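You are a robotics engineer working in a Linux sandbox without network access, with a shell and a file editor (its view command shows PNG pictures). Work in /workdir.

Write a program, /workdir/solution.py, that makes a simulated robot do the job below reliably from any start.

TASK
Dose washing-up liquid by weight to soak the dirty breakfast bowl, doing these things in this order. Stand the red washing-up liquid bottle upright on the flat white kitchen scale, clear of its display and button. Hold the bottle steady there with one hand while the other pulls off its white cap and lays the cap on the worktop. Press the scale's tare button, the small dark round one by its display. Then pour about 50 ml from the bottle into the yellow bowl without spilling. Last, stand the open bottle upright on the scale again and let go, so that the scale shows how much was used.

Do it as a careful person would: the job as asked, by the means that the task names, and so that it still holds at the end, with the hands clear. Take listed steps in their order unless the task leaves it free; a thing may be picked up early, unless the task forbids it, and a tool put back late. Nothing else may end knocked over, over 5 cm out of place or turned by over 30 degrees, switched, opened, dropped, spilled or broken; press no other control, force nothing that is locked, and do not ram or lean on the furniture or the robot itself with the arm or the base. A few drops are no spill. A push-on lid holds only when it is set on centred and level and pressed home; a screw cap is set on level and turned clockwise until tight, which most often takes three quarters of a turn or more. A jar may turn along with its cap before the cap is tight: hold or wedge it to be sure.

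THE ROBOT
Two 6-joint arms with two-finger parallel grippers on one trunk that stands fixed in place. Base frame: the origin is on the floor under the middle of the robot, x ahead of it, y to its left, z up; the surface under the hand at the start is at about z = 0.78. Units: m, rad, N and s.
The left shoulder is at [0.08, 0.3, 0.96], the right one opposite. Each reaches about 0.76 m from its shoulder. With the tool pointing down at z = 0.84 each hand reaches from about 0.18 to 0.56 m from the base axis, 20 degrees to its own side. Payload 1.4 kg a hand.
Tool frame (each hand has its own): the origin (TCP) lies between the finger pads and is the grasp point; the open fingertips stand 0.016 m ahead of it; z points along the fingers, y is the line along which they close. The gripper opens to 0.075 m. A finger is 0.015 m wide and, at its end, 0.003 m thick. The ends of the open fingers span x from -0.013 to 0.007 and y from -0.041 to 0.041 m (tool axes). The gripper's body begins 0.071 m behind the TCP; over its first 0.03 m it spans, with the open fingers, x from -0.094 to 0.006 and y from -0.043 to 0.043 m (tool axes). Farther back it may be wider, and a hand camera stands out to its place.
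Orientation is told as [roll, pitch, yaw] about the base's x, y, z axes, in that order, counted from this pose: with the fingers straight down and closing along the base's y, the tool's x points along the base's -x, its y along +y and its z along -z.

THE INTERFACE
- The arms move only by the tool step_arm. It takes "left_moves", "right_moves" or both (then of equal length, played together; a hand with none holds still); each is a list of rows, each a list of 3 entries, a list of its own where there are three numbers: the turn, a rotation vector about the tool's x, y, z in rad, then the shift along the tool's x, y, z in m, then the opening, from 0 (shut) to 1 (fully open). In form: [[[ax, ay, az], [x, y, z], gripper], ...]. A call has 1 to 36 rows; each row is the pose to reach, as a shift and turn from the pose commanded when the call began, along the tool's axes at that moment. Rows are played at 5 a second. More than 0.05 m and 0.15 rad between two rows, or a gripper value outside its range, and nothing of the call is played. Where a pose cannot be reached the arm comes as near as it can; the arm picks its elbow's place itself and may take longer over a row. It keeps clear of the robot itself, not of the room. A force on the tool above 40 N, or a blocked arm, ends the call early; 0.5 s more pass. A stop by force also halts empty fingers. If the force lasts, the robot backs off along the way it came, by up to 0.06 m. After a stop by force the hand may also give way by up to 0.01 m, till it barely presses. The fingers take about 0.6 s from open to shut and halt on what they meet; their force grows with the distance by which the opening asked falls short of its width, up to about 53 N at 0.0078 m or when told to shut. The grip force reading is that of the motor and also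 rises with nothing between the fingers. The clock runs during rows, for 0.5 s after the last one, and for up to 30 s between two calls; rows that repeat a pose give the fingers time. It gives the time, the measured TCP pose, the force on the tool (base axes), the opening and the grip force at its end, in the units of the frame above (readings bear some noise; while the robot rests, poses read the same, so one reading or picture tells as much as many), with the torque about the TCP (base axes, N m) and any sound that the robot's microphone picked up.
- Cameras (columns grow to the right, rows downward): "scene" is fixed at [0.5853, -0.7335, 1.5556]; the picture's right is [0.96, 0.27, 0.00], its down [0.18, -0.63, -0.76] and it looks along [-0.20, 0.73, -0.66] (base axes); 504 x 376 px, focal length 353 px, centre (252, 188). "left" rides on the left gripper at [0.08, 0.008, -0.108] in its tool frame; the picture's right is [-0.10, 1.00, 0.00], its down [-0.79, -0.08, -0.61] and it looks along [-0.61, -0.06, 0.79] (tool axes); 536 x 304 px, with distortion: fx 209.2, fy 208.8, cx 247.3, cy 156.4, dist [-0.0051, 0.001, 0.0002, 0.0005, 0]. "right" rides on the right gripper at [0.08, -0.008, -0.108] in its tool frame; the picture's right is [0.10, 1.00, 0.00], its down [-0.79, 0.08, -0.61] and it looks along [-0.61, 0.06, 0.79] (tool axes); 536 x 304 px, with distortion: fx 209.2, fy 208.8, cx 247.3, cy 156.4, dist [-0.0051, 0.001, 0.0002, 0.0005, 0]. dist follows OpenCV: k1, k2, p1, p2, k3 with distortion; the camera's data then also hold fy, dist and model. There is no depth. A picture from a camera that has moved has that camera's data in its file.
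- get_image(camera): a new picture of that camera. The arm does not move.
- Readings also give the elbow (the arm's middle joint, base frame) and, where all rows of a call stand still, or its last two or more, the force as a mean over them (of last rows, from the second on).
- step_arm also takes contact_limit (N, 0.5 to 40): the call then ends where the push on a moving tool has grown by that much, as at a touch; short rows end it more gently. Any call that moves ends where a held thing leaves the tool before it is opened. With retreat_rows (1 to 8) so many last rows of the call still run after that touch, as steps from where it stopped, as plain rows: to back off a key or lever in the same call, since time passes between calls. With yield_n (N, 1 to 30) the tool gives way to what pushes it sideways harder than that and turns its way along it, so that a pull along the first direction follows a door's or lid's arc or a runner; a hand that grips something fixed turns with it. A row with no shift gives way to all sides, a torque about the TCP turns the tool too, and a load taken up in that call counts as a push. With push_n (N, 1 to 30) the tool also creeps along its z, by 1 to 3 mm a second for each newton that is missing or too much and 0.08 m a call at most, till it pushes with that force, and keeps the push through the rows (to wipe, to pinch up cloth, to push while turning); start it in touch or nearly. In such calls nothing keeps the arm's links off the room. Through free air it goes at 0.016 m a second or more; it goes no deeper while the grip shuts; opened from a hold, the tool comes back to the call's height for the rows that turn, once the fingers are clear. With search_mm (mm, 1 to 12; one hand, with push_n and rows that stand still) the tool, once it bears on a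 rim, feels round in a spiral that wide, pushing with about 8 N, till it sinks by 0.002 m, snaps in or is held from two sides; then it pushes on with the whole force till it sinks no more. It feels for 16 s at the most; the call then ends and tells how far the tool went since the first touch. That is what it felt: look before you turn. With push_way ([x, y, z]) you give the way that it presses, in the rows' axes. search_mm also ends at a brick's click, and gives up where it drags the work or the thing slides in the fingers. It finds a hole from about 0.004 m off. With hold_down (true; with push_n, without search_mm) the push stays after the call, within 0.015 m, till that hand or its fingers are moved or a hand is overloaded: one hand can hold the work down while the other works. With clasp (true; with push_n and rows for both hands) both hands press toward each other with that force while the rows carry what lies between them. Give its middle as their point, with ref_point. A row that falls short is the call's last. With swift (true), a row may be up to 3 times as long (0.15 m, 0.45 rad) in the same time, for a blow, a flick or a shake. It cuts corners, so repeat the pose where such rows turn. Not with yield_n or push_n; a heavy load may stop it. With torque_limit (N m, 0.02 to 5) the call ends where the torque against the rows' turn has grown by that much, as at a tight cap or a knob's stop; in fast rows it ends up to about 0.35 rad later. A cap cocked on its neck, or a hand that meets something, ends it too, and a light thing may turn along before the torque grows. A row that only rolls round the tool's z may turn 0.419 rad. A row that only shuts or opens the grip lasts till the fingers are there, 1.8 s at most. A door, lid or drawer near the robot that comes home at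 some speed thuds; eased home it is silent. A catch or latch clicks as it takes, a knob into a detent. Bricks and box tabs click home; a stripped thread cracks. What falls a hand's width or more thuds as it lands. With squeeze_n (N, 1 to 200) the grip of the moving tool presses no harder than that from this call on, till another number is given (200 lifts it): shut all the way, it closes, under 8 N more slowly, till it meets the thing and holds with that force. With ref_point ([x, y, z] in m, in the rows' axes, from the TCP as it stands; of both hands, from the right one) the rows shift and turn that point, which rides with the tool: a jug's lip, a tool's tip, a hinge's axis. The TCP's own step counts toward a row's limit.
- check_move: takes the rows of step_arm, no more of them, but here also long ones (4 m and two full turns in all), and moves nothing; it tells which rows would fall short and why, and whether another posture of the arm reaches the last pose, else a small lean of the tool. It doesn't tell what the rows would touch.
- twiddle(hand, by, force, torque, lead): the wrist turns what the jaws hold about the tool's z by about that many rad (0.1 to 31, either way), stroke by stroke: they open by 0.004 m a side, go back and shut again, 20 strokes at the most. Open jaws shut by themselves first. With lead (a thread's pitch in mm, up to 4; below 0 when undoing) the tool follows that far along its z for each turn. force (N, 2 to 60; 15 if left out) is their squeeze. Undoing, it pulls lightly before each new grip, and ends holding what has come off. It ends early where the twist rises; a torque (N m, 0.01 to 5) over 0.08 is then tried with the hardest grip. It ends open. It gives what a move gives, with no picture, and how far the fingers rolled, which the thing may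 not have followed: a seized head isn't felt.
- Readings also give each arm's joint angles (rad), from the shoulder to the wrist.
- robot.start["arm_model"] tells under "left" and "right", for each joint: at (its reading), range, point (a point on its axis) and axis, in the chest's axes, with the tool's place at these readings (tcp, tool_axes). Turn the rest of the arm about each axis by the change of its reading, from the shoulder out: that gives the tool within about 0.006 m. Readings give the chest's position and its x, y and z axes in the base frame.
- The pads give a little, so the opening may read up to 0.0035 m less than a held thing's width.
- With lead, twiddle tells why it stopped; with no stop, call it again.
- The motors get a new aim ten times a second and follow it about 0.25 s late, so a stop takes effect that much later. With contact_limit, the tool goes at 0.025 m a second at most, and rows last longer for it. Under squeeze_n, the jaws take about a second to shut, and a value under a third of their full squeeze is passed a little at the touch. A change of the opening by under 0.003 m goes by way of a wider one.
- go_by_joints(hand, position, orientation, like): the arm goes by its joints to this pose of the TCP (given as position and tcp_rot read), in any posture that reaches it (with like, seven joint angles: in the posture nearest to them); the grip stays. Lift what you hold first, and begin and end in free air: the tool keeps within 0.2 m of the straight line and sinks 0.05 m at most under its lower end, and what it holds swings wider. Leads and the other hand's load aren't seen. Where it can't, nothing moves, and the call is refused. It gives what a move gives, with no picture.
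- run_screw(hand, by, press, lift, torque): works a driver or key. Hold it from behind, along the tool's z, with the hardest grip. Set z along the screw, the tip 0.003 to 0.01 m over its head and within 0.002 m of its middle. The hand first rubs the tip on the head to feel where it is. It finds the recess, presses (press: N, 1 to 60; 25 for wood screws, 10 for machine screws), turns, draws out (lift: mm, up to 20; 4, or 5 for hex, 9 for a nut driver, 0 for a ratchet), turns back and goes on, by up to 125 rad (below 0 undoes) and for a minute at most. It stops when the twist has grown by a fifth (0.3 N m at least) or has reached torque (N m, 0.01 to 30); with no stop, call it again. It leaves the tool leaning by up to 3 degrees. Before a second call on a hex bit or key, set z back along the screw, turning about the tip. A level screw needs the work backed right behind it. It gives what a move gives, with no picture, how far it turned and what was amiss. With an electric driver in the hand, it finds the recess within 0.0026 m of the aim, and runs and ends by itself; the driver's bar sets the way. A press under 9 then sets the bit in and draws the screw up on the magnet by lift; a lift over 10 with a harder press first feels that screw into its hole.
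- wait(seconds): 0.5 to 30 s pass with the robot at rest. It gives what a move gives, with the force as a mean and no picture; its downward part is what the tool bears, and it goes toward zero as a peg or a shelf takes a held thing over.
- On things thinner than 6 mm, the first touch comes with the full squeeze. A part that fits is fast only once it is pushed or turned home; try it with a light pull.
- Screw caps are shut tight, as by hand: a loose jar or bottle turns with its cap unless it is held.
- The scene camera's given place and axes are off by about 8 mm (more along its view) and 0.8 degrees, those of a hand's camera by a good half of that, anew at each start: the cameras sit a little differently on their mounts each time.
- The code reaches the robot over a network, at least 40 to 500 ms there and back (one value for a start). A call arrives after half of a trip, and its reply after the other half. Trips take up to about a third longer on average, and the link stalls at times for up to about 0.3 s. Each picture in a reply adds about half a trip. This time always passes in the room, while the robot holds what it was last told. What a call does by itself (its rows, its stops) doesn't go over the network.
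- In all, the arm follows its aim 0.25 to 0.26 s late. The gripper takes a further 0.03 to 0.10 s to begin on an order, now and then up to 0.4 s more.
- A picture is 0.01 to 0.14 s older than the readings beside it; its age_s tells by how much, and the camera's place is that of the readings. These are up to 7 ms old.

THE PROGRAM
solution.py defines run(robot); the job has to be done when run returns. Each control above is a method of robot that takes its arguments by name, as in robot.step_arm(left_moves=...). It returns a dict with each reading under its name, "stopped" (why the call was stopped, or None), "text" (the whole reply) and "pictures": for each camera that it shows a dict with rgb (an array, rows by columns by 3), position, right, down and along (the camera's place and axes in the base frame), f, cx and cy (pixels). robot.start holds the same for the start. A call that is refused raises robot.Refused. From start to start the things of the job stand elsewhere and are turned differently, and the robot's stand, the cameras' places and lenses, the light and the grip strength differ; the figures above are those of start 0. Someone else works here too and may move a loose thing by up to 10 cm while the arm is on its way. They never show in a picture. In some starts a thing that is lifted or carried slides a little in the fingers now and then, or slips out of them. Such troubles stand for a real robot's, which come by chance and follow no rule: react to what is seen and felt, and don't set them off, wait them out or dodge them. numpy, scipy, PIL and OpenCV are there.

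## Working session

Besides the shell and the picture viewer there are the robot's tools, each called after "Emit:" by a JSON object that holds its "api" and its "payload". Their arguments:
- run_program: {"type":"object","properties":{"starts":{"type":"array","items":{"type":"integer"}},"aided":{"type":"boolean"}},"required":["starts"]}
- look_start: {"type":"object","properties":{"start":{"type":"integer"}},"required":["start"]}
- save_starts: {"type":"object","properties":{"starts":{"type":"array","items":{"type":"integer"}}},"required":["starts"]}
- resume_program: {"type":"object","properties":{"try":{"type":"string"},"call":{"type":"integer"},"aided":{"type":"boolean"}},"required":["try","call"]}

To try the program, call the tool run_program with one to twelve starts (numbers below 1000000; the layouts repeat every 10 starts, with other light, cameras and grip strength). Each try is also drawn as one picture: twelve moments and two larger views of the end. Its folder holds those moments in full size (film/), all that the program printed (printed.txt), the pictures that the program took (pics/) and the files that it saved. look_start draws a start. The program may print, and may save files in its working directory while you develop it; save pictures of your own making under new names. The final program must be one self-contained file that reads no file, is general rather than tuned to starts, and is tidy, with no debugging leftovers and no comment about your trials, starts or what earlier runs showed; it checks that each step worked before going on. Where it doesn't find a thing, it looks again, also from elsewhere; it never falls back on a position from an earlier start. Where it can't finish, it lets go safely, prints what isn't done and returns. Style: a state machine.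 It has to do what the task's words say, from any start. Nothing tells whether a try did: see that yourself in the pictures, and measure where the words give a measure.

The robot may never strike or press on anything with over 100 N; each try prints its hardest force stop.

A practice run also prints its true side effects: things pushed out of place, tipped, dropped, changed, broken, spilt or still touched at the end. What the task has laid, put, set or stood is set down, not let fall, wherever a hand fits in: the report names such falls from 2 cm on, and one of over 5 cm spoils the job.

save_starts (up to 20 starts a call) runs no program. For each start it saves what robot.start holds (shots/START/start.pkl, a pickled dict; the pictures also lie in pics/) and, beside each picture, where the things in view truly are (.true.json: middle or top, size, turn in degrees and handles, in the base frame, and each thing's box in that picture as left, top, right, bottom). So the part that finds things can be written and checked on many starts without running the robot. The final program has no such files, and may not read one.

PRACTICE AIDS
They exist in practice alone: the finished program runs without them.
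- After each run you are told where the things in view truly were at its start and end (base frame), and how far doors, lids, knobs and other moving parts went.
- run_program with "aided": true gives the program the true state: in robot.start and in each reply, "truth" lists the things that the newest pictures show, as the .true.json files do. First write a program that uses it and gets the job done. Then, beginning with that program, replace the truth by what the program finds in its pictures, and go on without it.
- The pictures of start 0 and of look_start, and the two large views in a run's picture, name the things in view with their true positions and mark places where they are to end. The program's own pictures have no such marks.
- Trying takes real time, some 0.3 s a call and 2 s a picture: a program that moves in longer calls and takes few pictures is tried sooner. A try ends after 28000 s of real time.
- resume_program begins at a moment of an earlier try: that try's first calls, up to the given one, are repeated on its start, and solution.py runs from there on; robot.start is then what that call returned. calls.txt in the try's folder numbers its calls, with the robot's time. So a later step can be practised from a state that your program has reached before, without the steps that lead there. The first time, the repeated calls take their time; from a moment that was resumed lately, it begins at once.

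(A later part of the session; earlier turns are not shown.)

```bash
cd /workdir && cat src/f_job.py
```

```text
# ---------------------------------------------------------------- the job

class Job:
    """The state machine.  Each state is a method that returns the next state; a setback leads to `recover`."""

    def __init__(self, robot):
        self.robot, self.readings = robot, dict(robot.start)
        self.left, self.right = self.arms = [Arm(robot, side, self.readings) for side in ("left", "right")]
        self.left.other, self.right.other = self.right, self.left
        self.bottle = self.bowl = self.scale = None  # the bottle's foot, the bowl's rim, a Scale
        self.scene_error = np.zeros(3)
        self.hold = self.pour = None
        self.uncapped = self.cap_laid = self.tared = self.dosed = False
        self.used = None  # grams, as the scale last showed them
        self.pool = self.pool_error = 0.0  # millilitres as the camera sees them, and what the scale adds to that
        self.tilt = FIRST_TILT
        self.setbacks = 0
        self.finished = False

    def run(self):
        state = self.prepare
        while state:
            try:
                state = state()
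            except (Setback, self.robot.Refused) as trouble:
                print(f"Setback in {state.__name__}: {trouble}")
                self.setbacks += 1
                state = self.recover if self.setbacks <= PATIENCE + 2 else None
        steps = (("stand the bottle on the scale", self.uncapped or self.on_pan()), ("pull off the cap", self.uncapped),
                 ("lay the cap on the worktop", self.cap_laid), ("tare the scale", self.tared),
                 (f"pour {DOSE} ml", self.dosed), ("weigh the open bottle, with the hands clear", self.finished))
        undone = [step for step, done in steps if not done]
        print("Not done: " + "; ".join(undone) + "." if undone else f"Done: the scale shows that {self.used} g were used.")

    # States, in the order in which they come.

    def prepare(self):
        for arm in self.arms:
            arm.rise(WORKTOP + 0.26)
            arm.go(arm.lookout())
            arm.look()
        return self.survey

    def survey(self):
        """Find the three things with the arms out of the way, and go on with the first step that is still open."""
        missing = [self.seek_bottle, self.seek_bowl, self.seek_scale]
        for view in self.overviews():
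            missing = [seek for seek in missing if not seek(view)]
            if not missing:
                return self.next_step()
        raise Setback("the bottle, the bowl or the scale cannot be found")

    def next_step(self):
        if self.tared and not self.pool:
            return self.lift
        if not self.on_pan():
            return self.fetch
        if not self.uncapped:
            return self.steady
        return self.weigh if self.tared else self.tare

    def fetch(self):
        nearer = min(self.arms, key=lambda arm: np.linalg.norm(self.bottle - arm.model.root))
        self.pick_up(nearer)
        return self.place

    def place(self):
        self.seek_scale(self.view_hold(np.inf if self.pool else 0.025))
        arm = self.hold.arm
        self.set_down(self.scale.at(PAN))
        self.park(arm)
        return self.survey

    def steady(self):
        self.take_hold(self.left, STEADYING)
        if not self.on_pan():
            raise Setback("the bottle has left the middle of the scale")
        return self.uncap

    def uncap(self):
        """Pull and rock the cap harder and harder, while the holding hand keeps the bottle down on the scale."""
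        holding = self.left.pose
        self.left.go(holding, lift=-1.5)
        self.take_hold(self.right, UNCAPPING)
        pulling, heard = self.right.pose, ""
        for pull, rock in ((5, 0), (6, 3), (6, -3), (7, 5), (7, -5), (8, 8), (8, -8)):
            rocked = pulling[0], pulling[1] @ turn([0, 0, rock * DEG])
            heard += play({self.left: self.left.way_through([holding], 2.5 - pull, 0.015),
                           self.right: self.right.way_through([rocked], pull, 0.015)})
            parted = (self.right.position - pulling[0] - self.left.position + holding[0])[2] > 0.018
            if parted:
                break
        self.uncapped = parted and ("pop" in heard or self.right.holds(CAP_WIDTH))
        play({self.left: self.left.way_through([holding], -1.5, 0.015),
              self.right: self.right.way_through([(pulling[0] + 0.05 * parted * UP, pulling[1])], 0, 0.015)})
        if not self.uncapped:
            raise Setback("the cap did not come off")
        self.right.back_off(0.1)
        return self.lay_cap

    def lay_cap(self):
        arm = self.right
        self.check_grip(arm, CAP_WIDTH, "cap")
        spot, axes = self.place_for_cap()
        arm.travel((spot + 0.1 * UP, axes), self.obstacles(arm))
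        arm.slide((spot + 0.025 * UP, axes))
        arm.touch_down(spot[2] - 0.03)
        self.check_grip(arm, CAP_WIDTH, "cap")
        arm.let_go(0.7)
        self.cap_laid = True
        arm.slide((spot + 0.1 * UP, axes))
        return self.release

    def release(self):
        self.left.let_go()
        self.left.back_off()
        self.park_both()
        return self.tare

    def tare(self):
        arm = self.right
        panel, _ = self.face_panel()
        panel, _ = self.view_panel(panel, 0.022, 0.012)
        pressing = self.panel_pose(panel)
        arm.settle(self.panel_pose(panel, 0.012))
        heard = arm.touch_down(pressing[0][2] - 0.015, 0.005)
        touching = arm.pose
        for push in (2, 3, 4.5):
            if "click" not in heard:
                heard = arm.go(touching, lift=-push, stride=0.015)
        arm.go(touching, self.panel_pose(panel, 0.03))
        grams = self.read_scale(panel)
        self.tared = "click" in heard if grams is None else abs(grams) < 10
        if not self.tared:
            raise Setback("the scale does not show zero")
        return self.lift

    def lift(self):
        self.pick_up(self.right)
        return self.carry_to_bowl

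    def carry_to_bowl(self):
        """Bring the bottle over the bowl, half tipped, and the other hand's camera to where it sees into the bowl."""
        self.seek_bowl(self.view_hold())
        pour = Pour.plan(self.hold, self.bowl)
        self.left.grip(0.0)
        watching = pour.watch_pose(self.left)
        position, axes = self.right.pose
        self.right.slide((at_height(position, pour.pose(0)[0][2]), axes))
        self.right.slide(pour.pose(0))
        self.view_hold()
        self.pour = pour
        self.right.go(*[pour.pose(tilt * DEG) for tilt in (15, 30, 45, 60)])
        self.left.travel(watching, self.obstacles(self.left))
        return self.dose

    def dose(self):
        """Pour in short dips, deeper or shallower so that each gives a few millilitres, and measure in between."""
        self.gauge()
        self.right.go(self.pour.pose(65 * DEG), self.pour.pose(self.tilt - DIP[-1]))
        while self.pool + self.pool_error < DOSE - 3:
            if self.tilt > 120 * DEG:
                raise Setback("nothing more comes out of the bottle")
            before = self.pool
            self.dip()
            self.gauge()
            self.tilt += DEG * (2 if self.pool < 0.5 else np.interp(self.pool - before, [1, 4, 10], [0.7, 0.3, -0.7]))
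        self.dosed = True
        return self.put_back

    def put_back(self):
        self.stop_pouring()
        return self.place

    def weigh(self):
        panel, _ = self.face_panel()
        grams = self.read_scale(panel)
        if grams is None:
            raise Setback("the display cannot be read")
        self.used, self.pool_error = -grams, -grams - self.pool
        self.dosed = self.used >= DOSE - DOSE_TOLERANCE
        return self.clear if self.dosed else self.lift

    def clear(self):
        self.park_both()
        self.finished = True
        return None

    def recover(self):
        """Put down what the hands hold and draw them back; then look afresh, or give up after too many setbacks."""
        if self.hold and self.hold.arm.gap > 0.02:
            self.stop_pouring()
            self.set_down(self.bottle)
        self.hold = self.pour = None
        if self.uncapped and self.right.holds(CAP_WIDTH):
            self.lay_cap()
        for arm in self.arms:
            if gap_between(np.r_[arm.position, 0.03][None], bottle_spheres(self.bottle)) < 0:
                arm.let_go()
                arm.back_off()
        self.park_both()
        return self.survey if self.setbacks <= PATIENCE else None

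    # Looking.

    def scene(self, subject=None):
        """A picture from the fixed camera.  The arms, or their parts in front of a subject, are marked as hidden."""
        view = View(self.robot.get_image(camera="scene")["pictures"]["scene"], fixed=True).moved(self.scene_error)
        for arm in self.arms:
            view.hide_spheres(arm.spheres, subject)
        return view

    def overviews(self):
        """Pictures of the worktop from one place after another."""
        yield self.scene()
        for inward in (25, 0, 45, -25):
            for arm in self.arms:
                arm.go(arm.lookout(inward * DEG, 60 * DEG))
            yield self.scene()
            for arm in self.arms:
                yield arm.look()

    def seek_bottle(self, view):
        found = find_bottle(view, WORKSPACE + 0.01 * UP, WORKSPACE_RADIUS)
        if found:
            view.hide_spheres(bottle_spheres(*found))
            foot = found[0] + 0.1 * (found[1] - UP)
            raised = self.scale and (np.abs(self.scale.offset(view.placed(foot, SCALE_TOP), SCALE_MIDDLE)) < SCALE_HALF).all()
            self.bottle = view.placed(foot, SCALE_TOP if raised else WORKTOP, self.bottle)
        return found is not None

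    def seek_bowl(self, view):
        rim = find_bowl(view, WORKSPACE, WORKSPACE_RADIUS) if self.bowl is None else find_bowl(view, self.bowl, 0.18)
        if rim is not None:
            self.bowl = view.placed(rim, WORKTOP + BOWL_HEIGHT, self.bowl)
        return rim is not None

    def seek_scale(self, view):
        """Where the bottle or an arm hides the button of a scale already found, it is taken to stand as it did."""
        known = self.scale and self.scale.display
        if self.scale:
            scale = find_scale(view, known, 0.16, self.scale.yaws(40))
        else:
            scale = find_scale(view, at_height(WORKSPACE, SCALE_TOP), 0.4)
        if scale:
            self.scale = Scale(view.placed(scale.display, SCALE_TOP, known), scale.axes)
            return True
        around_button = BUTTON + 0.015 * heading(np.arange(0, 360, 60) * DEG)
        return self.scale is not None and not view.shows(view.project(self.scale.at(around_button))).all()

    def on_pan(self):
        return self.scale is not None and np.abs(self.scale.offset(self.bottle, PAN)).max() < 0.033

    def place_for_cap(self):
        """The right hand's pose for laying the cap on a bare spot near the scale, on the robot's side of it."""
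        arm, obstacles, view = self.right, self.obstacles(self.right), self.scene()
        patch = grid(*[np.arange(-0.03, 0.031, 0.005)] * 2, [-0.016]).reshape(-1, 3)

        def option(angle, dip):
            outward = heading(angle) @ self.scale.axes
            beside = SCALE_MIDDLE + outward / (np.abs(outward[:2]) / (SCALE_HALF + 0.07)).max()
            spot = at_height(self.scale.at(beside), WORKTOP + 0.016)
            axes = aim(arm.model.bearing(spot), dip)
            colour = np.log(sample(view.rgb, view.project(spot + patch)) + 20)
            clutter = np.ptp(colour, axis=1).mean() + 0.2 * colour.std()
            strain = arm.strain([(spot + z * UP, axes) for z in (0, 0.1)], UNCAPPING.gap, obstacles, 0, 0.04)
            return strain + dip + 2 * clutter + abs(angle - np.pi), (spot, axes)

        return easiest([option(angle * DEG, dip * DEG) for angle in range(110, 251, 10) for dip in range(52, 90, 6)],
                       "lay the cap down")

    def panel_pose(self, panel, up=0.0, back=0.0):
        """The right hand's pose with its shut fingertips this far above and behind the tare button."""
        yaw = self.right.model.bearing(panel.at(BUTTON))
        axes = aim(yaw, 38 * DEG, 60 * DEG)
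        return panel.at(BUTTON) - axes @ FINGERTIP + up * UP - back * heading(yaw), axes

    def face_panel(self):
        self.right.grip(0.0)
        self.right.travel(self.panel_pose(self.scale, 0.085, 0.12), self.obstacles(self.right))
        return self.view_panel(self.scale, 0.085, 0.12)

    def view_panel(self, expected, up, back):
        """Look at the display and button from close by; return where this hand sees the scale, and the picture."""
        self.right.settle(self.panel_pose(expected, up, back), 0.1 * (up + back))
        view = self.right.look()
        rough = find_scale(view, expected.display, 0.06, expected.yaws(10), np.arange(-0.032, 0.033, 0.008))
        panel = (rough and fit_panel(view, rough)) or fit_panel(view, expected)
        if panel is None:
            raise Setback("the scale's display and button are not where they were")
        return panel, view

    def read_scale(self, panel):
        """The grams on the display once two pictures agree on them, or None."""
        seen = []
        for up, back in ((0.045, 0.04), (0.06, 0.065), (0.04, 0.03), (0.075, 0.085)):
            panel, view = self.view_panel(panel, up, back)
            seen.append(read_display(view, panel))
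            if seen[-1] is not None and seen[-1] in seen[:-1]:
                return seen[-1]
        return None

    def gauge(self):
        """Look into the bowl: follow it where it is not under the lip, and measure the pool."""
        for _ in range(3):
            view = aligned_on_neck(self.left.look(), *self.hold.bottle())
            rim = None if view is None else find_bowl(view, self.bowl, 0.13)
            pool = None if rim is None else pool_volume(view, rim)
            if pool is not None:
                break
            self.wait(1)
        else:
            raise Setback("the bowl cannot be seen under the bottle")
        self.pool = pool
        if np.linalg.norm((rim - self.bowl)[:2]) > 0.012:
            self.bowl = self.pour.rim = at_height(rim, self.bowl[2])

    # Handling.

    def wait(self, seconds):
        self.readings.update(self.robot.wait(seconds=seconds))

    def obstacles(self, arm, with_bottle=True):
        bottle = bottle_spheres(*self.hold.bottle()) if self.hold else bottle_spheres(self.bottle)
        return np.vstack([arm.other.spheres, bowl_spheres(self.bowl)] + [bottle] * with_bottle)

    def park(self, arm):
        if np.linalg.norm(arm.position - arm.lookout()[0]) > 0.02:
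            arm.travel(arm.lookout(), self.obstacles(arm))

    def park_both(self):
        """Draw both arms back; where the right one is hemmed in, the left one goes first."""
        with suppress(Setback):
            self.park(self.right)
        self.park(self.left)
        self.park(self.right)

    def take_hold(self, arm, style):
        """Come up to the standing bottle, looking at it anew at each stage, and close on its body or its cap."""
        obstacles = self.obstacles(arm, with_bottle=False)
        grasp = Grasp.plan(arm, self.bottle, style, obstacles)
        foot, axis, planned = self.bottle, UP, self.bottle

        def look_again():
            found = find_bottle(arm.look(foot + 0.17 * UP), foot, 0.12, axis, capped=style is UNCAPPING)
            if found is None or np.linalg.norm((found[0] + 0.12 * found[1] - planned)[:2]) > 0.06:
                raise Setback("the bottle is not where it was")
            return found

        arm.travel(grasp.viewpoint(arm, foot, 0.14, 0.25, obstacles), self.obstacles(arm))
        arm.grip(style.gap / FULL_GAP)
        foot, axis = look_again()
        arm.slide(grasp.viewpoint(arm, foot, 0.1, 0.16, obstacles), 0.03)
        foot, axis = look_again()
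        for back in (0.065, 0.036, 0.036, 0.036):
            aimed = grasp.pose(foot, axis, back)
            arm.settle(aimed, 0.06 * back)
            foot, axis = look_again()
            if back < 0.05 and np.linalg.norm(grasp.pose(foot, axis, back)[0] - aimed[0]) < 0.005:
                break
        else:
            raise Setback("the pictures do not agree on where the bottle is")
        arm.settle(grasp.pose(foot, axis), stride=0.01)
        arm.grip(0.0)
        if not arm.holds(style.width):
            raise Setback(f"the {arm.side} hand missed its grip")
        self.correct(at_height(arm.position - self.bottle, 0))
        return grasp

    def correct(self, error):
        """A hand has met the bottle this far from where it was seen; a small error holds for the other things too."""
        self.bottle = self.bottle + error
        if max(np.linalg.norm(error), np.linalg.norm(self.scene_error + error)) < 0.04:
            self.scene_error, self.bowl = self.scene_error + error, self.bowl + error
            self.scale = Scale(self.scale.display + error, self.scale.axes)

    def pick_up(self, arm):
        grasp = self.take_hold(arm, CARRYING)
        self.hold = Hold(arm, grasp, self.bottle)
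        self.view_hold()
        arm.load = BOTTLE_WEIGHT_N
        position, axes = arm.pose
        arm.slide((position + 0.06 * UP, axes), 0.012)

    @staticmethod
    def check_grip(arm, width=BOTTLE_WIDTH, thing="bottle"):
        if not arm.holds(width):
            raise Setback(f"the {thing} has slipped from the fingers")

    def view_hold(self, leeway=0.025):
        """Feel and see how far the bottle has slid down in the fingers; return the picture, with the bottle hidden."""
        hold, view = self.hold, self.scene(self.hold.arm.position)
        sag = bottle_sag(view, *hold.bottle(), capped=not self.uncapped)
        if hold.sag is None:
            hold.sag = sag or 0.0
        elif not hold.arm.holds(BOTTLE_WIDTH):
            hold.height = np.interp(-hold.arm.gap / 2, -BOTTLE_PROFILE[1:4, 1], BOTTLE_PROFILE[1:4, 0])
        elif sag is not None and sag - hold.sag > 0.017:
            hold.height = min(hold.height + sag - hold.sag, 0.158)
        if hold.height > CARRYING.height + leeway or hold.arm.gap < 0.02:
            raise Setback("the bottle has slid down in the fingers")
        view.hide_spheres(bottle_spheres(*hold.bottle()))
        return view

    def carry_over(self, foot):
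        """Carry the upright bottle until it hangs above this place."""
        hold, arm = self.hold, self.hold.arm
        obstacles = self.obstacles(arm, with_bottle=False)

        def option(offset):
            yaw = arm.model.bearing(foot) + arm.inward * offset
            poses = [hold.upright(foot + shift, yaw) for shift in (0, 0.05 * UP, -0.085 * heading(yaw))]
            return arm.strain(poses, FULL_GAP, obstacles, foot[2]) + abs(offset - 15 * DEG), yaw

        yaw = easiest([option(offset * DEG) for offset in range(-60, 61, 5)], "set the bottle down")
        start, (position, axes) = hold.bottle()[0], arm.pose
        height = max(SCALE_TOP + 0.04, start[2])
        if height > start[2] + 0.01:
            arm.slide((position + (height - start[2]) * UP, axes))
        arm.slide(hold.upright(at_height(foot, height), yaw))
        return yaw

    def set_down(self, foot):
        """Bring the bottle to a place, lower it until it stands, let go and draw back."""
        hold, arm = self.hold, self.hold.arm
        if np.linalg.norm(hold.bottle()[0] - foot) > 0.035:
            yaw = self.carry_over(foot)
            self.view_hold(np.inf)
            arm.settle(hold.upright(foot + 0.025 * UP, yaw), 0.004)
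        arm.touch_down(foot[2] + hold.excess[2] + CARRYING.height - 0.03)
        arm.let_go()
        self.hold = None
        self.bottle = at_height(arm.position, foot[2])
        arm.back_off()

    def dip(self):
        """Tip the bottle briskly about its lip to the present tilt, and back to where nothing flows."""
        arm, resting = self.right, self.pour.pose(self.tilt - DIP[-1])
        if np.linalg.norm(arm.position - resting[0]) > 0.015:
            arm.go(resting)
        self.check_grip(arm)
        arm.go(*[self.pour.pose(self.tilt - short) for short in DIP])
        if self.pool > 25:
            self.wait(2)

    def stop_pouring(self):
        if self.pour:
            self.right.go(self.pour.pose(75 * DEG), self.pour.pose(60 * DEG))
            self.park(self.left)
            self.right.go(*[self.pour.pose(tilt * DEG) for tilt in (45, 30, 15, 0)])
            self.pour, self.tilt = None, max(self.tilt - 4 * DEG, FIRST_TILT)


def run(robot):
    Job(robot).run()
```

```bash
cd /workdir; python3 dev/slips.py 017; for r in 9 34 39 38 37 36; do echo == $r; grep -v '^ ' runs/017_start$r/printed.txt | head -20; ls runs/017_start$r; done; cat dev/tr.sh; cat dev/trace.py | head -60
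```

```text
017_start36 21 FETCH left bottle rel [0.005 0.002 0.01 ] -> [ 0.039 -0.     0.008] tilt 3
017_start38 148 LAY_CAP right id cap rel [ 0.024 -0.005  0.009] -> [ 0.016 -0.012  0.005] tilt 35
017_start38 227 CARRY_TO_BOWL right bottle rel [ 0.026 -0.006  0.013] -> [0.018 0.01  0.012] tilt 56
017_start38 280 PUT_BACK right bottle rel [0.017 0.01  0.01 ] -> [ 0.026 -0.005  0.011] tilt 6
017_start40 123 CARRY_TO_BOWL right bottle rel [ 0.026 -0.006  0.008] -> [0.02  0.002 0.011] tilt 2
017_start40 125 CARRY_TO_BOWL right bottle rel [0.02  0.002 0.011] -> [0.01  0.011 0.013] tilt 57
017_start40 177 PUT_BACK right bottle rel [0.008 0.012 0.014] -> [0.02 0.   0.01] tilt 2
017_start8 69 LAY_CAP right id cap rel [ 0.022 -0.005  0.011] -> [ 0.014 -0.012  0.009] tilt 35
017_start8 124 CARRY_TO_BOWL right bottle rel [ 0.024 -0.005  0.016] -> [0.017 0.009 0.014] tilt 57
017_start8 175 PUT_BACK right bottle rel [0.015 0.01  0.015] -> [ 0.025 -0.006  0.014] tilt 2
== 9
Done: the scale shows that 49 g were used.
calls.txt
film
film.png
log.pkl
pics
printed.txt
solution.py
trace.txt
== 34
Done: the scale shows that 50 g were used.
calls.txt
film
film.png
log.pkl
pics
printed.txt
solution.py
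trace.txt
== 39
Done: the scale shows that 50 g were used.
calls.txt
film
film.png
log.pkl
pics
printed.txt
solution.py
trace.txt
== 38
Setback in uncap: stopped in row 5 (right hand): the arm was blocked; the commanded pose is now the measured one
Setback in uncap: stopped in row 1 (right hand): the arm was blocked; the commanded pose is now the measured one
Setback in tare: the scale does not show zero
Done: the scale shows that 51 g were used.
calls.txt
film
film.png
log.pkl
pics
printed.txt
solution.py
trace.txt
== 37
Setback in dose: the bowl cannot be seen under the bottle
Done: the scale shows that 51 g were used.
calls.txt
film
film.png
log.pkl
pics
printed.txt
solution.py
trace.txt
== 36
Setback in place: the bottle has slid down in the fingers
Done: the scale shows that 52 g were used.
calls.txt
film
film.png
log.pkl
pics
printed.txt
solution.py
trace.txt
# usage: tr.sh run from to
awk -v a=$2 -v b=$3 '{n=substr($1,2)+0} n>=a&&n<=b' /workdir/runs/$1/trace.txt | sed 's/ t=[0-9]* */ /; s/ gap / g/; s/ stops so far.*//; s/ (0\.[0-9]s)//; s/\([ z-]\)0\./\1./g' | cut -c1-170

# ---- dev tracing
import functools
_tf=open('trace.txt','w',buffering=1)
def _f(a,n=3,k=1): return ' '.join(f'{x*k:.{n}f}' for x in np.ravel(a))
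def TR(*a): print(f"#{P.n-1} t={P.state.get('time_s',0):.0f}",*a,file=_tf)
def _tb():
    o=P.truth.get('washing-up liquid bottle'); c=P.truth.get('washing-up liquid cap')
    return '' if not o else f"| B {_f(o['centre'])} {o['tilt']}d z{o['foot_top_z'][0]}"+(f" C {_f(c['centre'])} {c['tilt']}d" if c and _state[0] in('uncap','lay_cap','recover') else '')
_state=['']
def _wrap_state(n):
    f=getattr(Job,n)
    @functools.wraps(f)
    def g(self):
        _state[0]=n; TR('==',n.upper(),_tb()); r=f(self)
        if n=='survey':
            TR('  bottle',_f(self.bottle),'bowl',_f(self.bowl),'pan',_f(self.scale.at(PAN)),'yaw',round(turn_vector(self.scale.axes)[2]/DEG), *(('true bowl',_f(P.T('breakfast bowl')),'scale',_f(P.T('kitchen scale'))) if 'kitchen scale' in P.truth and 'breakfast bowl' in P.truth else ()))
        return r
    setattr(Job,n,g)
for _n in 'prepare survey fetch place steady uncap lay_cap release tare lift carry_to_bowl dose put_back weigh clear recover pick_up_cap stand_up'.split():
    if hasattr(Job,_n): _wrap_state(_n)
def _wrap(n,fmt):
    f=globals()[n]
    def g(*a,**k):
        t=time.process_time(); r=f(*a,**k); TR(' ',n,'None' if r is None else fmt(r,*a),_q(n),f'({time.process_time()-t:.1f}s)'); return r
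    globals()[n]=g
def _q(n):
    q=getattr(globals()[{'find_bottle':'fit_bottle'}.get(n,n)],'q' if n!='find_scale' else 'score',None)
    return '' if q is None else 'q '+_f(np.hstack(list(q)) if isinstance(q,(tuple,list)) else q,4).replace('.0000','')
_wrap('find_bottle',lambda r,*a:_f(r[0]+.105*r[1])+' lean '+_f(r[1][:2]/DEG,1)); _wrap('find_bowl',lambda r,*a:_f(r))
for _n in('find_scale','fit_panel'): _wrap(_n,lambda r,*a:_f(r.at(BUTTON))+' rot '+_f(turn_vector(r.axes)/DEG,0))
_wrap('bottle_sag',lambda r,*a:round(r,3)); _wrap('read_display',lambda r,*a:r); _wrap('pool_volume',lambda r,*a:round(r,1)); _wrap('aligned_on_neck',lambda r,*a:''); _wrap('fit_mount',lambda r,*a:_f(r,1,1e3))
_play=play
def play(ways,**kw):
    try: r=_play(ways,**kw); return r
    except BaseException as e: r='EXC '+str(e); raise
    finally:
        extra=[l for l in P.log[-1].get('text','').splitlines() if not l.startswith(('left_','right_','chest','time','heard')) and 'allow' not in l]
        for a,w in ways.items(): TR(f'   {a.side[0]} {len(w)}r',_f(a.position),'cmd',_f(a.commanded[0]-a.position,0,1e3),f'gap {a.gap*1e3:.1f}',_tb(),r,*extra)
_dip=Job.dip
def _d(self): TR('  DIP',round(self.tilt/DEG,2)); _dip(self)
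Job.dip=_d
_Setback_init=Setback.__init__
def _si(self,*a): _Setback_init(self,*a); TR('SETBACK',*a)
Setback.__init__=_si
```

```bash
cd /workdir && cat src/a_head.py src/e_arm.py
```

```text
"""Dose washing-up liquid into the breakfast bowl, by weight.

The job is a state machine (class Job).  The left hand stands the bottle on the
scale and holds it there.  The right hand pulls off the cap, tares the scale,
pours while the left camera watches the bowl, puts the bottle back and reads
the display.  Things are found by fitting their known shapes to the
pictures, and each is looked at again just before it is touched.
"""
import copy
from collections import namedtuple
from contextlib import suppress

import cv2
import numpy as np
from PIL import Image, ImageDraw, ImageFont
from scipy.optimize import least_squares, minimize
from scipy.spatial.transform import Rotation

DEG = np.pi / 180
UP = np.array([0.0, 0.0, 1.0])

DOSE, DOSE_TOLERANCE = 50, 5
FIRST_TILT = 80 * DEG
DIP = np.array([4, 2, 0.7, 0, 4, 8, 8, 8]) * DEG  # how far each row of a dip stays short of its tilt
PATIENCE = 8

# Shapes of the things, in metres.
WORKTOP = 0.78
WORKSPACE, WORKSPACE_RADIUS = np.array([0.5, 0.0, WORKTOP]), 0.5
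BOTTLE_PROFILE = np.array([(0.004, 0.0325), (0.149, 0.0325), (0.174, 0.0265), (0.192, 0.013), (0.21, 0.014)])
BOTTLE_WIDTH, BOTTLE_HEIGHT, BOTTLE_WEIGHT_N = 0.065, 0.21, 2.4
LABEL_SPAN = (0.033, 0.138)
CAP_WIDTH, CAP_SPAN = 0.034, (0.196, 0.214)
BOWL_RADIUS, BOWL_HEIGHT = 0.075, 0.068
# Millilitres in the bowl, by the pool's radius and by its shade (green over blue), which deepens as it fills.
POOL_RADII = np.array([(0, 0), (0.018, 5), (0.034, 13), (0.041, 35), (0.0434, 43), (0.049, 66), (0.06, 140)])
POOL_SHADES = np.array([(0.28, 87), (0.33, 70), (0.385, 62), (0.44, 51), (0.517, 39), (0.585, 30), (0.7, 18), (0.85, 0)])
SCALE_TOP = WORKTOP + 0.018
# Parts of the scale, from the middle of its display; x runs along the lettering.
DISPLAY_HALF = np.array([0.0302, 0.012])
BUTTON, BUTTON_RADIUS = np.array([0.055, 0.0, 0.0023]), 0.009
PAN, PAN_HALF = np.array([0.0, 0.104, 0.0]), 0.07
SCALE_MIDDLE, SCALE_HALF = np.array([0.0, 0.086, 0.0]), np.array([0.085, 0.11])

# ---------------------------------------------------------------- arms

class Setback(Exception):
    """A step did not go as planned."""


class Arm:
    """One arm: its readings, the pose last commanded, and its ways of moving."""

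    def __init__(self, robot, side, readings):
        self.robot, self.side, self.readings = robot, side, readings
        self.inward = -1 if side == "left" else 1
        self.model = Kinematics(robot.start["arm_model"][side], np.array(robot.start["chest position"]))
        self.camera = View(robot.start["pictures"][side]).seen_from(*self.pose)
        self.commanded = self.pose
        self.opening = 1.0
        self.load = 0.0
        self.mount = None
        self.other = None

    @property
    def position(self):
        return np.array(self.readings[self.side + "_position"])

    @property
    def pose(self):
        turned = Rotation.from_euler("xyz", self.readings[self.side + "_tcp_rot"]).as_matrix()
        return self.position, turned @ FINGERS_DOWN

    @property
    def gap(self):
        return self.readings[self.side + "_finger_gap"]

    @property
    def spheres(self):
        return self.model.spheres(self.angles(self.pose), self.gap)

    def holds(self, width):
        return self.opening == 0 and abs(self.gap - width) < 0.005

    def angles(self, pose):
        q = self.model.solve(*pose)
        if q is None:
            raise Setback(f"a pose is out of the {self.side} arm's reach")
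        return q

    def clearance(self, q, gap, obstacles, floor):
        spheres = self.model.spheres(q, gap)
        return min(gap_between(spheres, obstacles), (spheres[:, 2] - spheres[:, 3]).min() - floor)

    def strain(self, poses, gap, obstacles, floor, room=0.025):
        """Zero where all poses are easy, more near joint limits or obstacles, infinite where one cannot be taken."""
        angles = [self.model.solve(*pose) for pose in poses]
        margin = min(self.model.margin(q) for q in angles)
        clearance = min(self.clearance(q, gap, obstacles, floor) for q in angles) if margin > 0.04 else -1
        return np.inf if clearance < 0 else 6 * max(0, 0.22 - margin) + 100 * max(0, room - clearance)

    def look(self, subject=None):
        view = View(self.robot.get_image(camera=self.side)["pictures"][self.side])
        position, axes = self.pose
        if self.mount is None and self.opening == 1:
            self.mount = fit_mount(view.seen_from(position, axes))
        if self.mount is not None:
            view = view.moved(axes @ self.mount[:3], axes @ self.mount[3:])
        view.hide_own_hand(position, axes, self.gap)
        view.hide_spheres(self.other.spheres, subject)
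        return view

    def lookout(self, inward=25 * DEG, dip=70 * DEG):
        """A pose above everything on the worktop, from which the camera overlooks it."""
        yaw = self.inward * inward
        return at_height(self.model.root + 0.2 * heading(yaw), WORKTOP + 0.3), aim(yaw, dip)

    def joint_way(self, stations, stride=0.04, swing=0.13):
        """Poses along straight lines in joint space, from the commanded pose through these joint angles."""
        way = []
        for start, goal in zip([self.angles(self.commanded), *stations], stations):
            count, excess = 0, 2
            while excess > 1:
                count = int(count * excess) + 1
                leg = [self.model.pose(q) for q in np.linspace(start, goal, count + 1)]
                excess = max(max(np.linalg.norm(b[0] - a[0]) / stride, np.linalg.norm(turn_vector(a[1].T @ b[1])) / swing)
                             for a, b in zip(leg, leg[1:]))
            way += leg[1:]
        return way

    def way_through(self, poses, lift, stride=0.04):
        """The commands that take the soft arm through these poses while it lifts so many newtons."""
        return self.joint_way([self.model.preload(self.angles(pose), lift) for pose in poses], stride)

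    def follow(self, way):
        """Play a list of poses, and return what was heard meanwhile."""
        return " ".join(play({self: way[i:i + 36]}) for i in range(0, len(way), 36))

    def go(self, *poses, lift=0.0, stride=0.04):
        return self.follow(self.way_through(poses, self.load + lift, stride))

    def slide(self, pose, stride=0.02):
        """Go to a pose in a straight line, as far as that lies within reach."""
        *line, _ = between(self.pose, pose, stride, 0.08)
        return self.go(*[step for step in line if self.model.solve(*step) is not None], pose)

    def settle(self, pose, tolerance=0.002, stride=0.015):
        """Go straight to a nearby pose, correcting for sag and friction until the readings agree."""
        for _ in range(3):
            position, axes = self.pose
            goal = self.commanded[0] + pose[0] - position, self.commanded[1] @ axes.T @ pose[1]
            self.follow(self.way_through(between(self.commanded, goal, stride), 0))
            if np.linalg.norm(self.position - pose[0]) < tolerance:
                break

    def travel(self, pose, obstacles):
        """Go to a distant pose with an unloaded arm, over the obstacles where the direct way is not clear."""
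        start, goal = self.angles(self.pose), self.angles(pose)
        raised, high = np.array([0, -0.3, 0, 0, 0, 0]), self.angles(self.lookout())

        def clearance(q):
            return self.clearance(q, self.gap, obstacles, SCALE_TOP)

        routes = ([goal], [goal + raised / 2, goal], [start + raised, goal], [goal + raised, goal],
                  [start + raised, goal + raised, goal], [high, goal], [start + raised, high, goal + raised, goal])
        enough = min(0.05, clearance(start) - 0.005, clearance(goal) - 0.005)
        room = [min(enough, *(clearance(q) for leg in zip([start, *route], route) for q in np.linspace(*leg, 12)))
                for route in routes]
        if max(room) < min(enough, 0.01):
            raise Setback(f"the {self.side} arm finds no clear way")
        self.follow(self.joint_way([self.model.preload(q, 0) for q in routes[np.argmax(room)]]))

    def rise(self, height):
        """Go straight up, levelling the fingers only as far as the wrist demands."""
        position, axes = self.commanded
        across = heading(self.model.bearing(position) + np.pi / 2)
        way = []
        for z in np.arange(position[2] + 0.02, height + 0.02, 0.02):
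            for lean in (0, 0.03, 0.06, 0.09, 0.12):
                pose = at_height(position, z), turn(-lean * across) @ axes
                if self.model.margin(self.model.solve(*pose)) > 0.05:
                    way.append(pose)
                    axes = pose[1]
                    break
            else:
                break
        self.follow(way)

    def touch_down(self, lowest, step=0.007):
        """Sink in short steps until the hand stops following, and return what was heard.

        Friction swallows the first steps after a change of direction, so only a later halt counts.
        """
        heard, heights = "", [self.position[2]]
        while heights[-1] > lowest and len(heights) < 16:
            position, axes = self.commanded
            heard += self.follow(self.way_through([(position - step * UP, axes)], 0, 0.004))
            heights.append(self.position[2])
            under_way = heights[0] - heights[-1] > step or len(heights) > 5
            if under_way and len(heights) > 2 and heights[-3] - heights[-1] < 0.75 * step:
                return heard
        raise Setback(f"the {self.side} hand felt nothing under it")

    def grip(self, opening):
        if opening != self.opening:
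            self.opening = opening
            self.follow([self.commanded])

    def let_go(self, opening=1.0):
        """Take the tension out of the arm, so that it stays where it is, and open the fingers."""
        self.load = 0.0
        self.go(self.pose, stride=0.015)
        self.grip(opening)

    def back_off(self, distance=0.085):
        """Draw the hand back on the level, against the way that the fingers point."""
        position, axes = self.pose
        self.slide((position - distance * unit(at_height(axes[:, 2], 0)) + 0.015 * UP, axes), 0.012)


def play(ways):
    """Play a list of poses for each moving arm, and return what was heard."""
    moves, length = {}, max(map(len, ways.values()))
    for arm, way in ways.items():
        start, axes = arm.commanded
        moves[arm.side + "_moves"] = [[turn_vector(axes.T @ pose[1]).tolist(), (axes.T @ (pose[0] - start)).tolist(),
                                       arm.opening] for pose in way + way[-1:] * (length - len(way))]
    arm = next(iter(ways))
    reply = arm.robot.step_arm(**moves)
    arm.readings.update(reply)
    trouble = reply["stopped"] or ("out of reach" in reply["text"] and "the arm fell short")
    for arm, way in ways.items():
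        arm.commanded = arm.pose if trouble else way[-1]
    if trouble:
        raise Setback(trouble)
    return " ".join(line for line in reply["text"].splitlines() if line.startswith("heard"))


# ---------------------------------------------------------------- planning

def easiest(options, purpose):
    """The plan with the least cost among pairs of cost and plan."""
    cost, plan = min(options, key=lambda option: option[0])
    if cost == np.inf:
        raise Setback(f"no posture serves to {purpose}")
    return plan


# How high a hand takes the bottle, how wide that is there, the open fingers' gap, and their best turn inward and dip.
Style = namedtuple("Style", "height width gap slant dip")
CARRYING = Style(0.108, BOTTLE_WIDTH, FULL_GAP, 10 * DEG, 14 * DEG)
STEADYING = Style(0.088, BOTTLE_WIDTH, FULL_GAP, 45 * DEG, 14 * DEG)
UNCAPPING = Style(0.207, CAP_WIDTH, 0.054, 35 * DEG, 22 * DEG)


class Grasp:
    """A way to take hold of the standing bottle from the side, so high above its foot."""

    def __init__(self, height, yaw, dip):
        self.height, self.yaw, self.dip = height, yaw, dip

    @classmethod
    def plan(cls, arm, foot, style, obstacles):
        """The grasp that comes nearest to a style without straining the arm."""
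        def option(slant, dip):
            grasp = cls(style.height, arm.model.bearing(foot) + arm.inward * slant, dip)
            poses = [grasp.pose(foot, UP, back) for back in (0, 0.04, 0.085)] + [grasp.pose(foot + 0.07 * UP, UP)]
            strain = arm.strain(poses, style.gap, obstacles, foot[2] - 0.01)
            return strain + abs(slant - style.slant) + 3 * abs(dip - style.dip), grasp

        return easiest([option(slant * DEG, style.dip + extra * DEG)
                        for slant in range(-60, 61, 5) for extra in (-6, -3, 0, 3, 6)], "grasp the bottle")

    def pose(self, foot, axis, back=0.0):
        """The tool's pose this far short of the grasp, with the fingers alongside the bottle's axis."""
        ahead = heading(self.yaw)
        square = unit(axis - ahead * (axis @ ahead))
        return foot + self.height * axis - back * ahead, turn_between(UP, square) @ aim(self.yaw, self.dip)

    def viewpoint(self, arm, foot, back, height, obstacles):
        """A pose behind and above the grasp, from which the camera takes in the bottle."""
        def option(swerve, extra):
            yaw, dip = self.yaw + swerve, self.dip + 2 * max(0, height - 0.13) + extra
            pose = foot + max(height, self.height) * UP - back * heading(yaw), aim(yaw, dip)
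            return arm.strain([pose], FULL_GAP, obstacles, foot[2]) + 2 * abs(swerve) + 2 * abs(extra), pose

        return easiest([option(swerve * DEG, extra * DEG) for swerve in range(-30, 31, 5) for extra in range(-10, 31, 5)],
                       "look at the bottle")


class Hold:
    """How the bottle sits in a hand that has just closed on it, and how much too high that hand reads."""

    def __init__(self, arm, grasp, foot):
        self.arm, self.height = arm, grasp.height
        self.axes = turn([0, 0, -grasp.yaw]) @ arm.pose[1]
        self.excess = (arm.position[2] - grasp.height - foot[2]) * UP
        self.sag = None  # how much lower the scene camera showed the bottle before it was lifted

    def pose(self, foot, turned):
        return foot + self.height * turned[:, 2] + self.excess, turned @ self.axes

    def upright(self, foot, yaw):
        return self.pose(foot, turn([0, 0, yaw]))

    def bottle(self, pose=None):
        """The bottle's foot and axis with the tool at this pose, or where it is now."""
        position, axes = pose or self.arm.pose
        axis = axes @ self.axes.T @ UP
        return position - self.excess - self.height * axis, axis


class Pour:
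    """A way to tip the held bottle over the bowl: towards this heading, with the hand raised round it by spin."""

    LIP = np.array([0.012, 0.0, BOTTLE_HEIGHT])

    def __init__(self, hold, rim, towards, spin):
        self.hold, self.rim, self.towards, self.spin = hold, rim, towards, spin

    @classmethod
    def plan(cls, hold, rim):
        def option(offset, spin):
            pour = cls(hold, rim, hold.arm.model.bearing(rim) + offset, spin)
            poses = [pour.pose(tilt * DEG) for tilt in (0, 30, 60, 85, 105)]
            strain = hold.arm.strain(poses, BOTTLE_WIDTH, bowl_spheres(rim), SCALE_TOP)
            return strain + abs(offset - 75 * DEG) + abs(spin - 35 * DEG), pour

        return easiest([option(offset * DEG, spin * DEG) for offset in range(30, 151, 15) for spin in (25, 35, 45, 55)],
                       "pour")

    def pose(self, tilt):
        """The tool's pose with the lip above the bowl's middle, as low as the bottle clears the rim."""
        leaning = turn([0, 0, self.towards]) @ turn([0, tilt, 0])
        lip = self.rim + UP * np.interp(tilt / DEG, [0, 30, 60, 80], [0.25, 0.235, 0.155, 0.07])
        return self.hold.pose(lip - leaning @ self.LIP, leaning @ turn([0, 0, self.spin - np.pi / 2]))

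    def watch_pose(self, arm):
        """A pose for the other hand from which its camera sees the bowl's floor and the bottle's neck."""
        poses = [self.pose(tilt * DEG) for tilt in (60, 80, 100)]
        obstacles = np.vstack([bottle_spheres(*self.hold.bottle(pose)) for pose in poses]
                              + [arm.other.model.spheres(arm.other.angles(pose), BOTTLE_WIDTH) for pose in poses])
        necks = [foot + 0.19 * axis for foot, axis in map(self.hold.bottle, poses)]
        sights = np.vstack([self.rim + BOWL_RADIUS * heading(np.arange(0, 360, 30) * DEG), necks])
        camera = arm.camera.moved(0)
        camera.hidden = np.pad(np.zeros_like(camera.hidden[2:, 2:]), 1, constant_values=1)
        camera.hide_own_hand(np.zeros(3), np.eye(3), 0)
        leeway = cv2.distanceTransform((camera.hidden == 0).astype(np.uint8), cv2.DIST_L2, 3)

        def option(around, elevation, distance, aside, roll):
            outward = np.cos(elevation) * heading(self.towards + around) + np.sin(elevation) * UP
            in_tool = camera.axes @ unit([aside, -0.2, 1])
            axes = turn(roll * outward) @ turn_between(in_tool, -outward)
            position = self.rim + distance * outward - axes @ camera.place
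            cost = arm.strain([(position, axes)], 0, obstacles, self.rim[2] + 0.02, 0.05)
            if cost < np.inf:
                cramped = max(0, 30 - sample(leeway, camera.project((sights - position) @ axes)).min())
                cost += 0.08 * cramped + 10 * distance - 4 * elevation + 0.3 * abs(around)
            return cost, (position, axes)

        choices = grid(np.arange(-60, 61, 20) * DEG, np.array([46, 52, 58]) * DEG, [0.22, 0.26, 0.3, 0.35],
                       [-0.6, -0.4, 0.4, 0.6], np.arange(0, 360, 20) * DEG)
        return easiest([option(*choice) for choice in choices.reshape(-1, 5)], "watch the bowl")
```

```bash
cd /workdir && for r in 9 34 39 38 37; do echo == $r; grep -E '==|SETBACK' runs/017_start$r/trace.txt | awk '{printf "%s %s %s; ", $1,$3,$4}'; echo; grep -E 'read_display' runs/017_start$r/trace.txt | awk '{printf "%s %s; ", $1,$4}'; echo; done
```

```text
== 9
#0 == PREPARE; #6 == SURVEY; #7 == FETCH; #21 == PLACE; #36 == SURVEY; #37 == STEADY; #50 == UNCAP; #69 == LAY_CAP; #80 == RELEASE; #85 == TARE; #105 == LIFT; #122 == CARRY_TO_BOWL; #129 == DOSE; #183 == PUT_BACK; #186 == PLACE; #199 == SURVEY; #200 == WEIGH; #208 == LIFT; #223 == CARRY_TO_BOWL; #229 == DOSE; #240 == PUT_BACK; #243 == PLACE; #257 == SURVEY; #258 == WEIGH; #267 == CLEAR; 
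#103 0; #105 0; #206 -43; #208 -43; #264 -49; #267 -49; 
== 34
#0 == PREPARE; #6 == SURVEY; #7 == FETCH; #23 == PLACE; #39 == SURVEY; #40 == STEADY; #52 == UNCAP; #70 == LAY_CAP; #82 == RELEASE; #87 == TARE; #105 == LIFT; #120 == CARRY_TO_BOWL; #127 == DOSE; #195 == PUT_BACK; #198 == PLACE; #212 == SURVEY; #213 == FETCH; #229 == PLACE; #243 == SURVEY; #244 == WEIGH; #252 == CLEAR; 
#103 0; #105 0; #250 -50; #252 -50; 
== 39
#0 == PREPARE; #6 == SURVEY; #7 == FETCH; #23 == PLACE; #36 == SURVEY; #37 == STEADY; #49 == UNCAP; #67 == LAY_CAP; #78 == RELEASE; #83 == TARE; #102 == LIFT; #117 == CARRY_TO_BOWL; #124 == DOSE; #170 == PUT_BACK; #173 == PLACE; #187 == SURVEY; #188 == WEIGH; #197 == LIFT; #212 == CARRY_TO_BOWL; #218 == DOSE; #238 == PUT_BACK; #241 == PLACE; #255 == SURVEY; #256 == WEIGH; #264 == CLEAR; 
#100 0; #102 0; #194 -44; #197 -44; #262 -50; #264 -50; 
== 38
#0 == PREPARE; #6 == SURVEY; #10 == FETCH; #25 == PLACE; #38 == SURVEY; #42 == STEADY; #53 == UNCAP; #67 SETBACK stopped; #67 == RECOVER; #75 == SURVEY; #79 == STEADY; #91 == UNCAP; #106 SETBACK stopped; #106 == RECOVER; #114 == SURVEY; #118 == STEADY; #129 == UNCAP; #146 == LAY_CAP; #157 == RELEASE; #162 == TARE; #184 SETBACK the; #184 == RECOVER; #185 == SURVEY; #189 == TARE; #206 == LIFT; #221 == CARRY_TO_BOWL; #228 == DOSE; #277 == PUT_BACK; #280 == PLACE; #294 == SURVEY; #298 == WEIGH; #307 == CLEAR; 
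#179 -25; #181 -15; #184 -15; #204 0; #206 0; #304 -51; #307 -51; 
== 37
#0 == PREPARE; #6 == SURVEY; #7 == FETCH; #22 == PLACE; #36 == SURVEY; #37 == STEADY; #51 == UNCAP; #73 == LAY_CAP; #85 == RELEASE; #90 == TARE; #107 == LIFT; #123 == CARRY_TO_BOWL; #130 == DOSE; #153 SETBACK the; #153 == RECOVER; #169 == SURVEY; #170 == LIFT; #184 == CARRY_TO_BOWL; #190 == DOSE; #231 == PUT_BACK; #234 == PLACE; #248 == SURVEY; #249 == WEIGH; #257 == CLEAR; 
#105 0; #107 0; #255 -51; #257 -51; 
```

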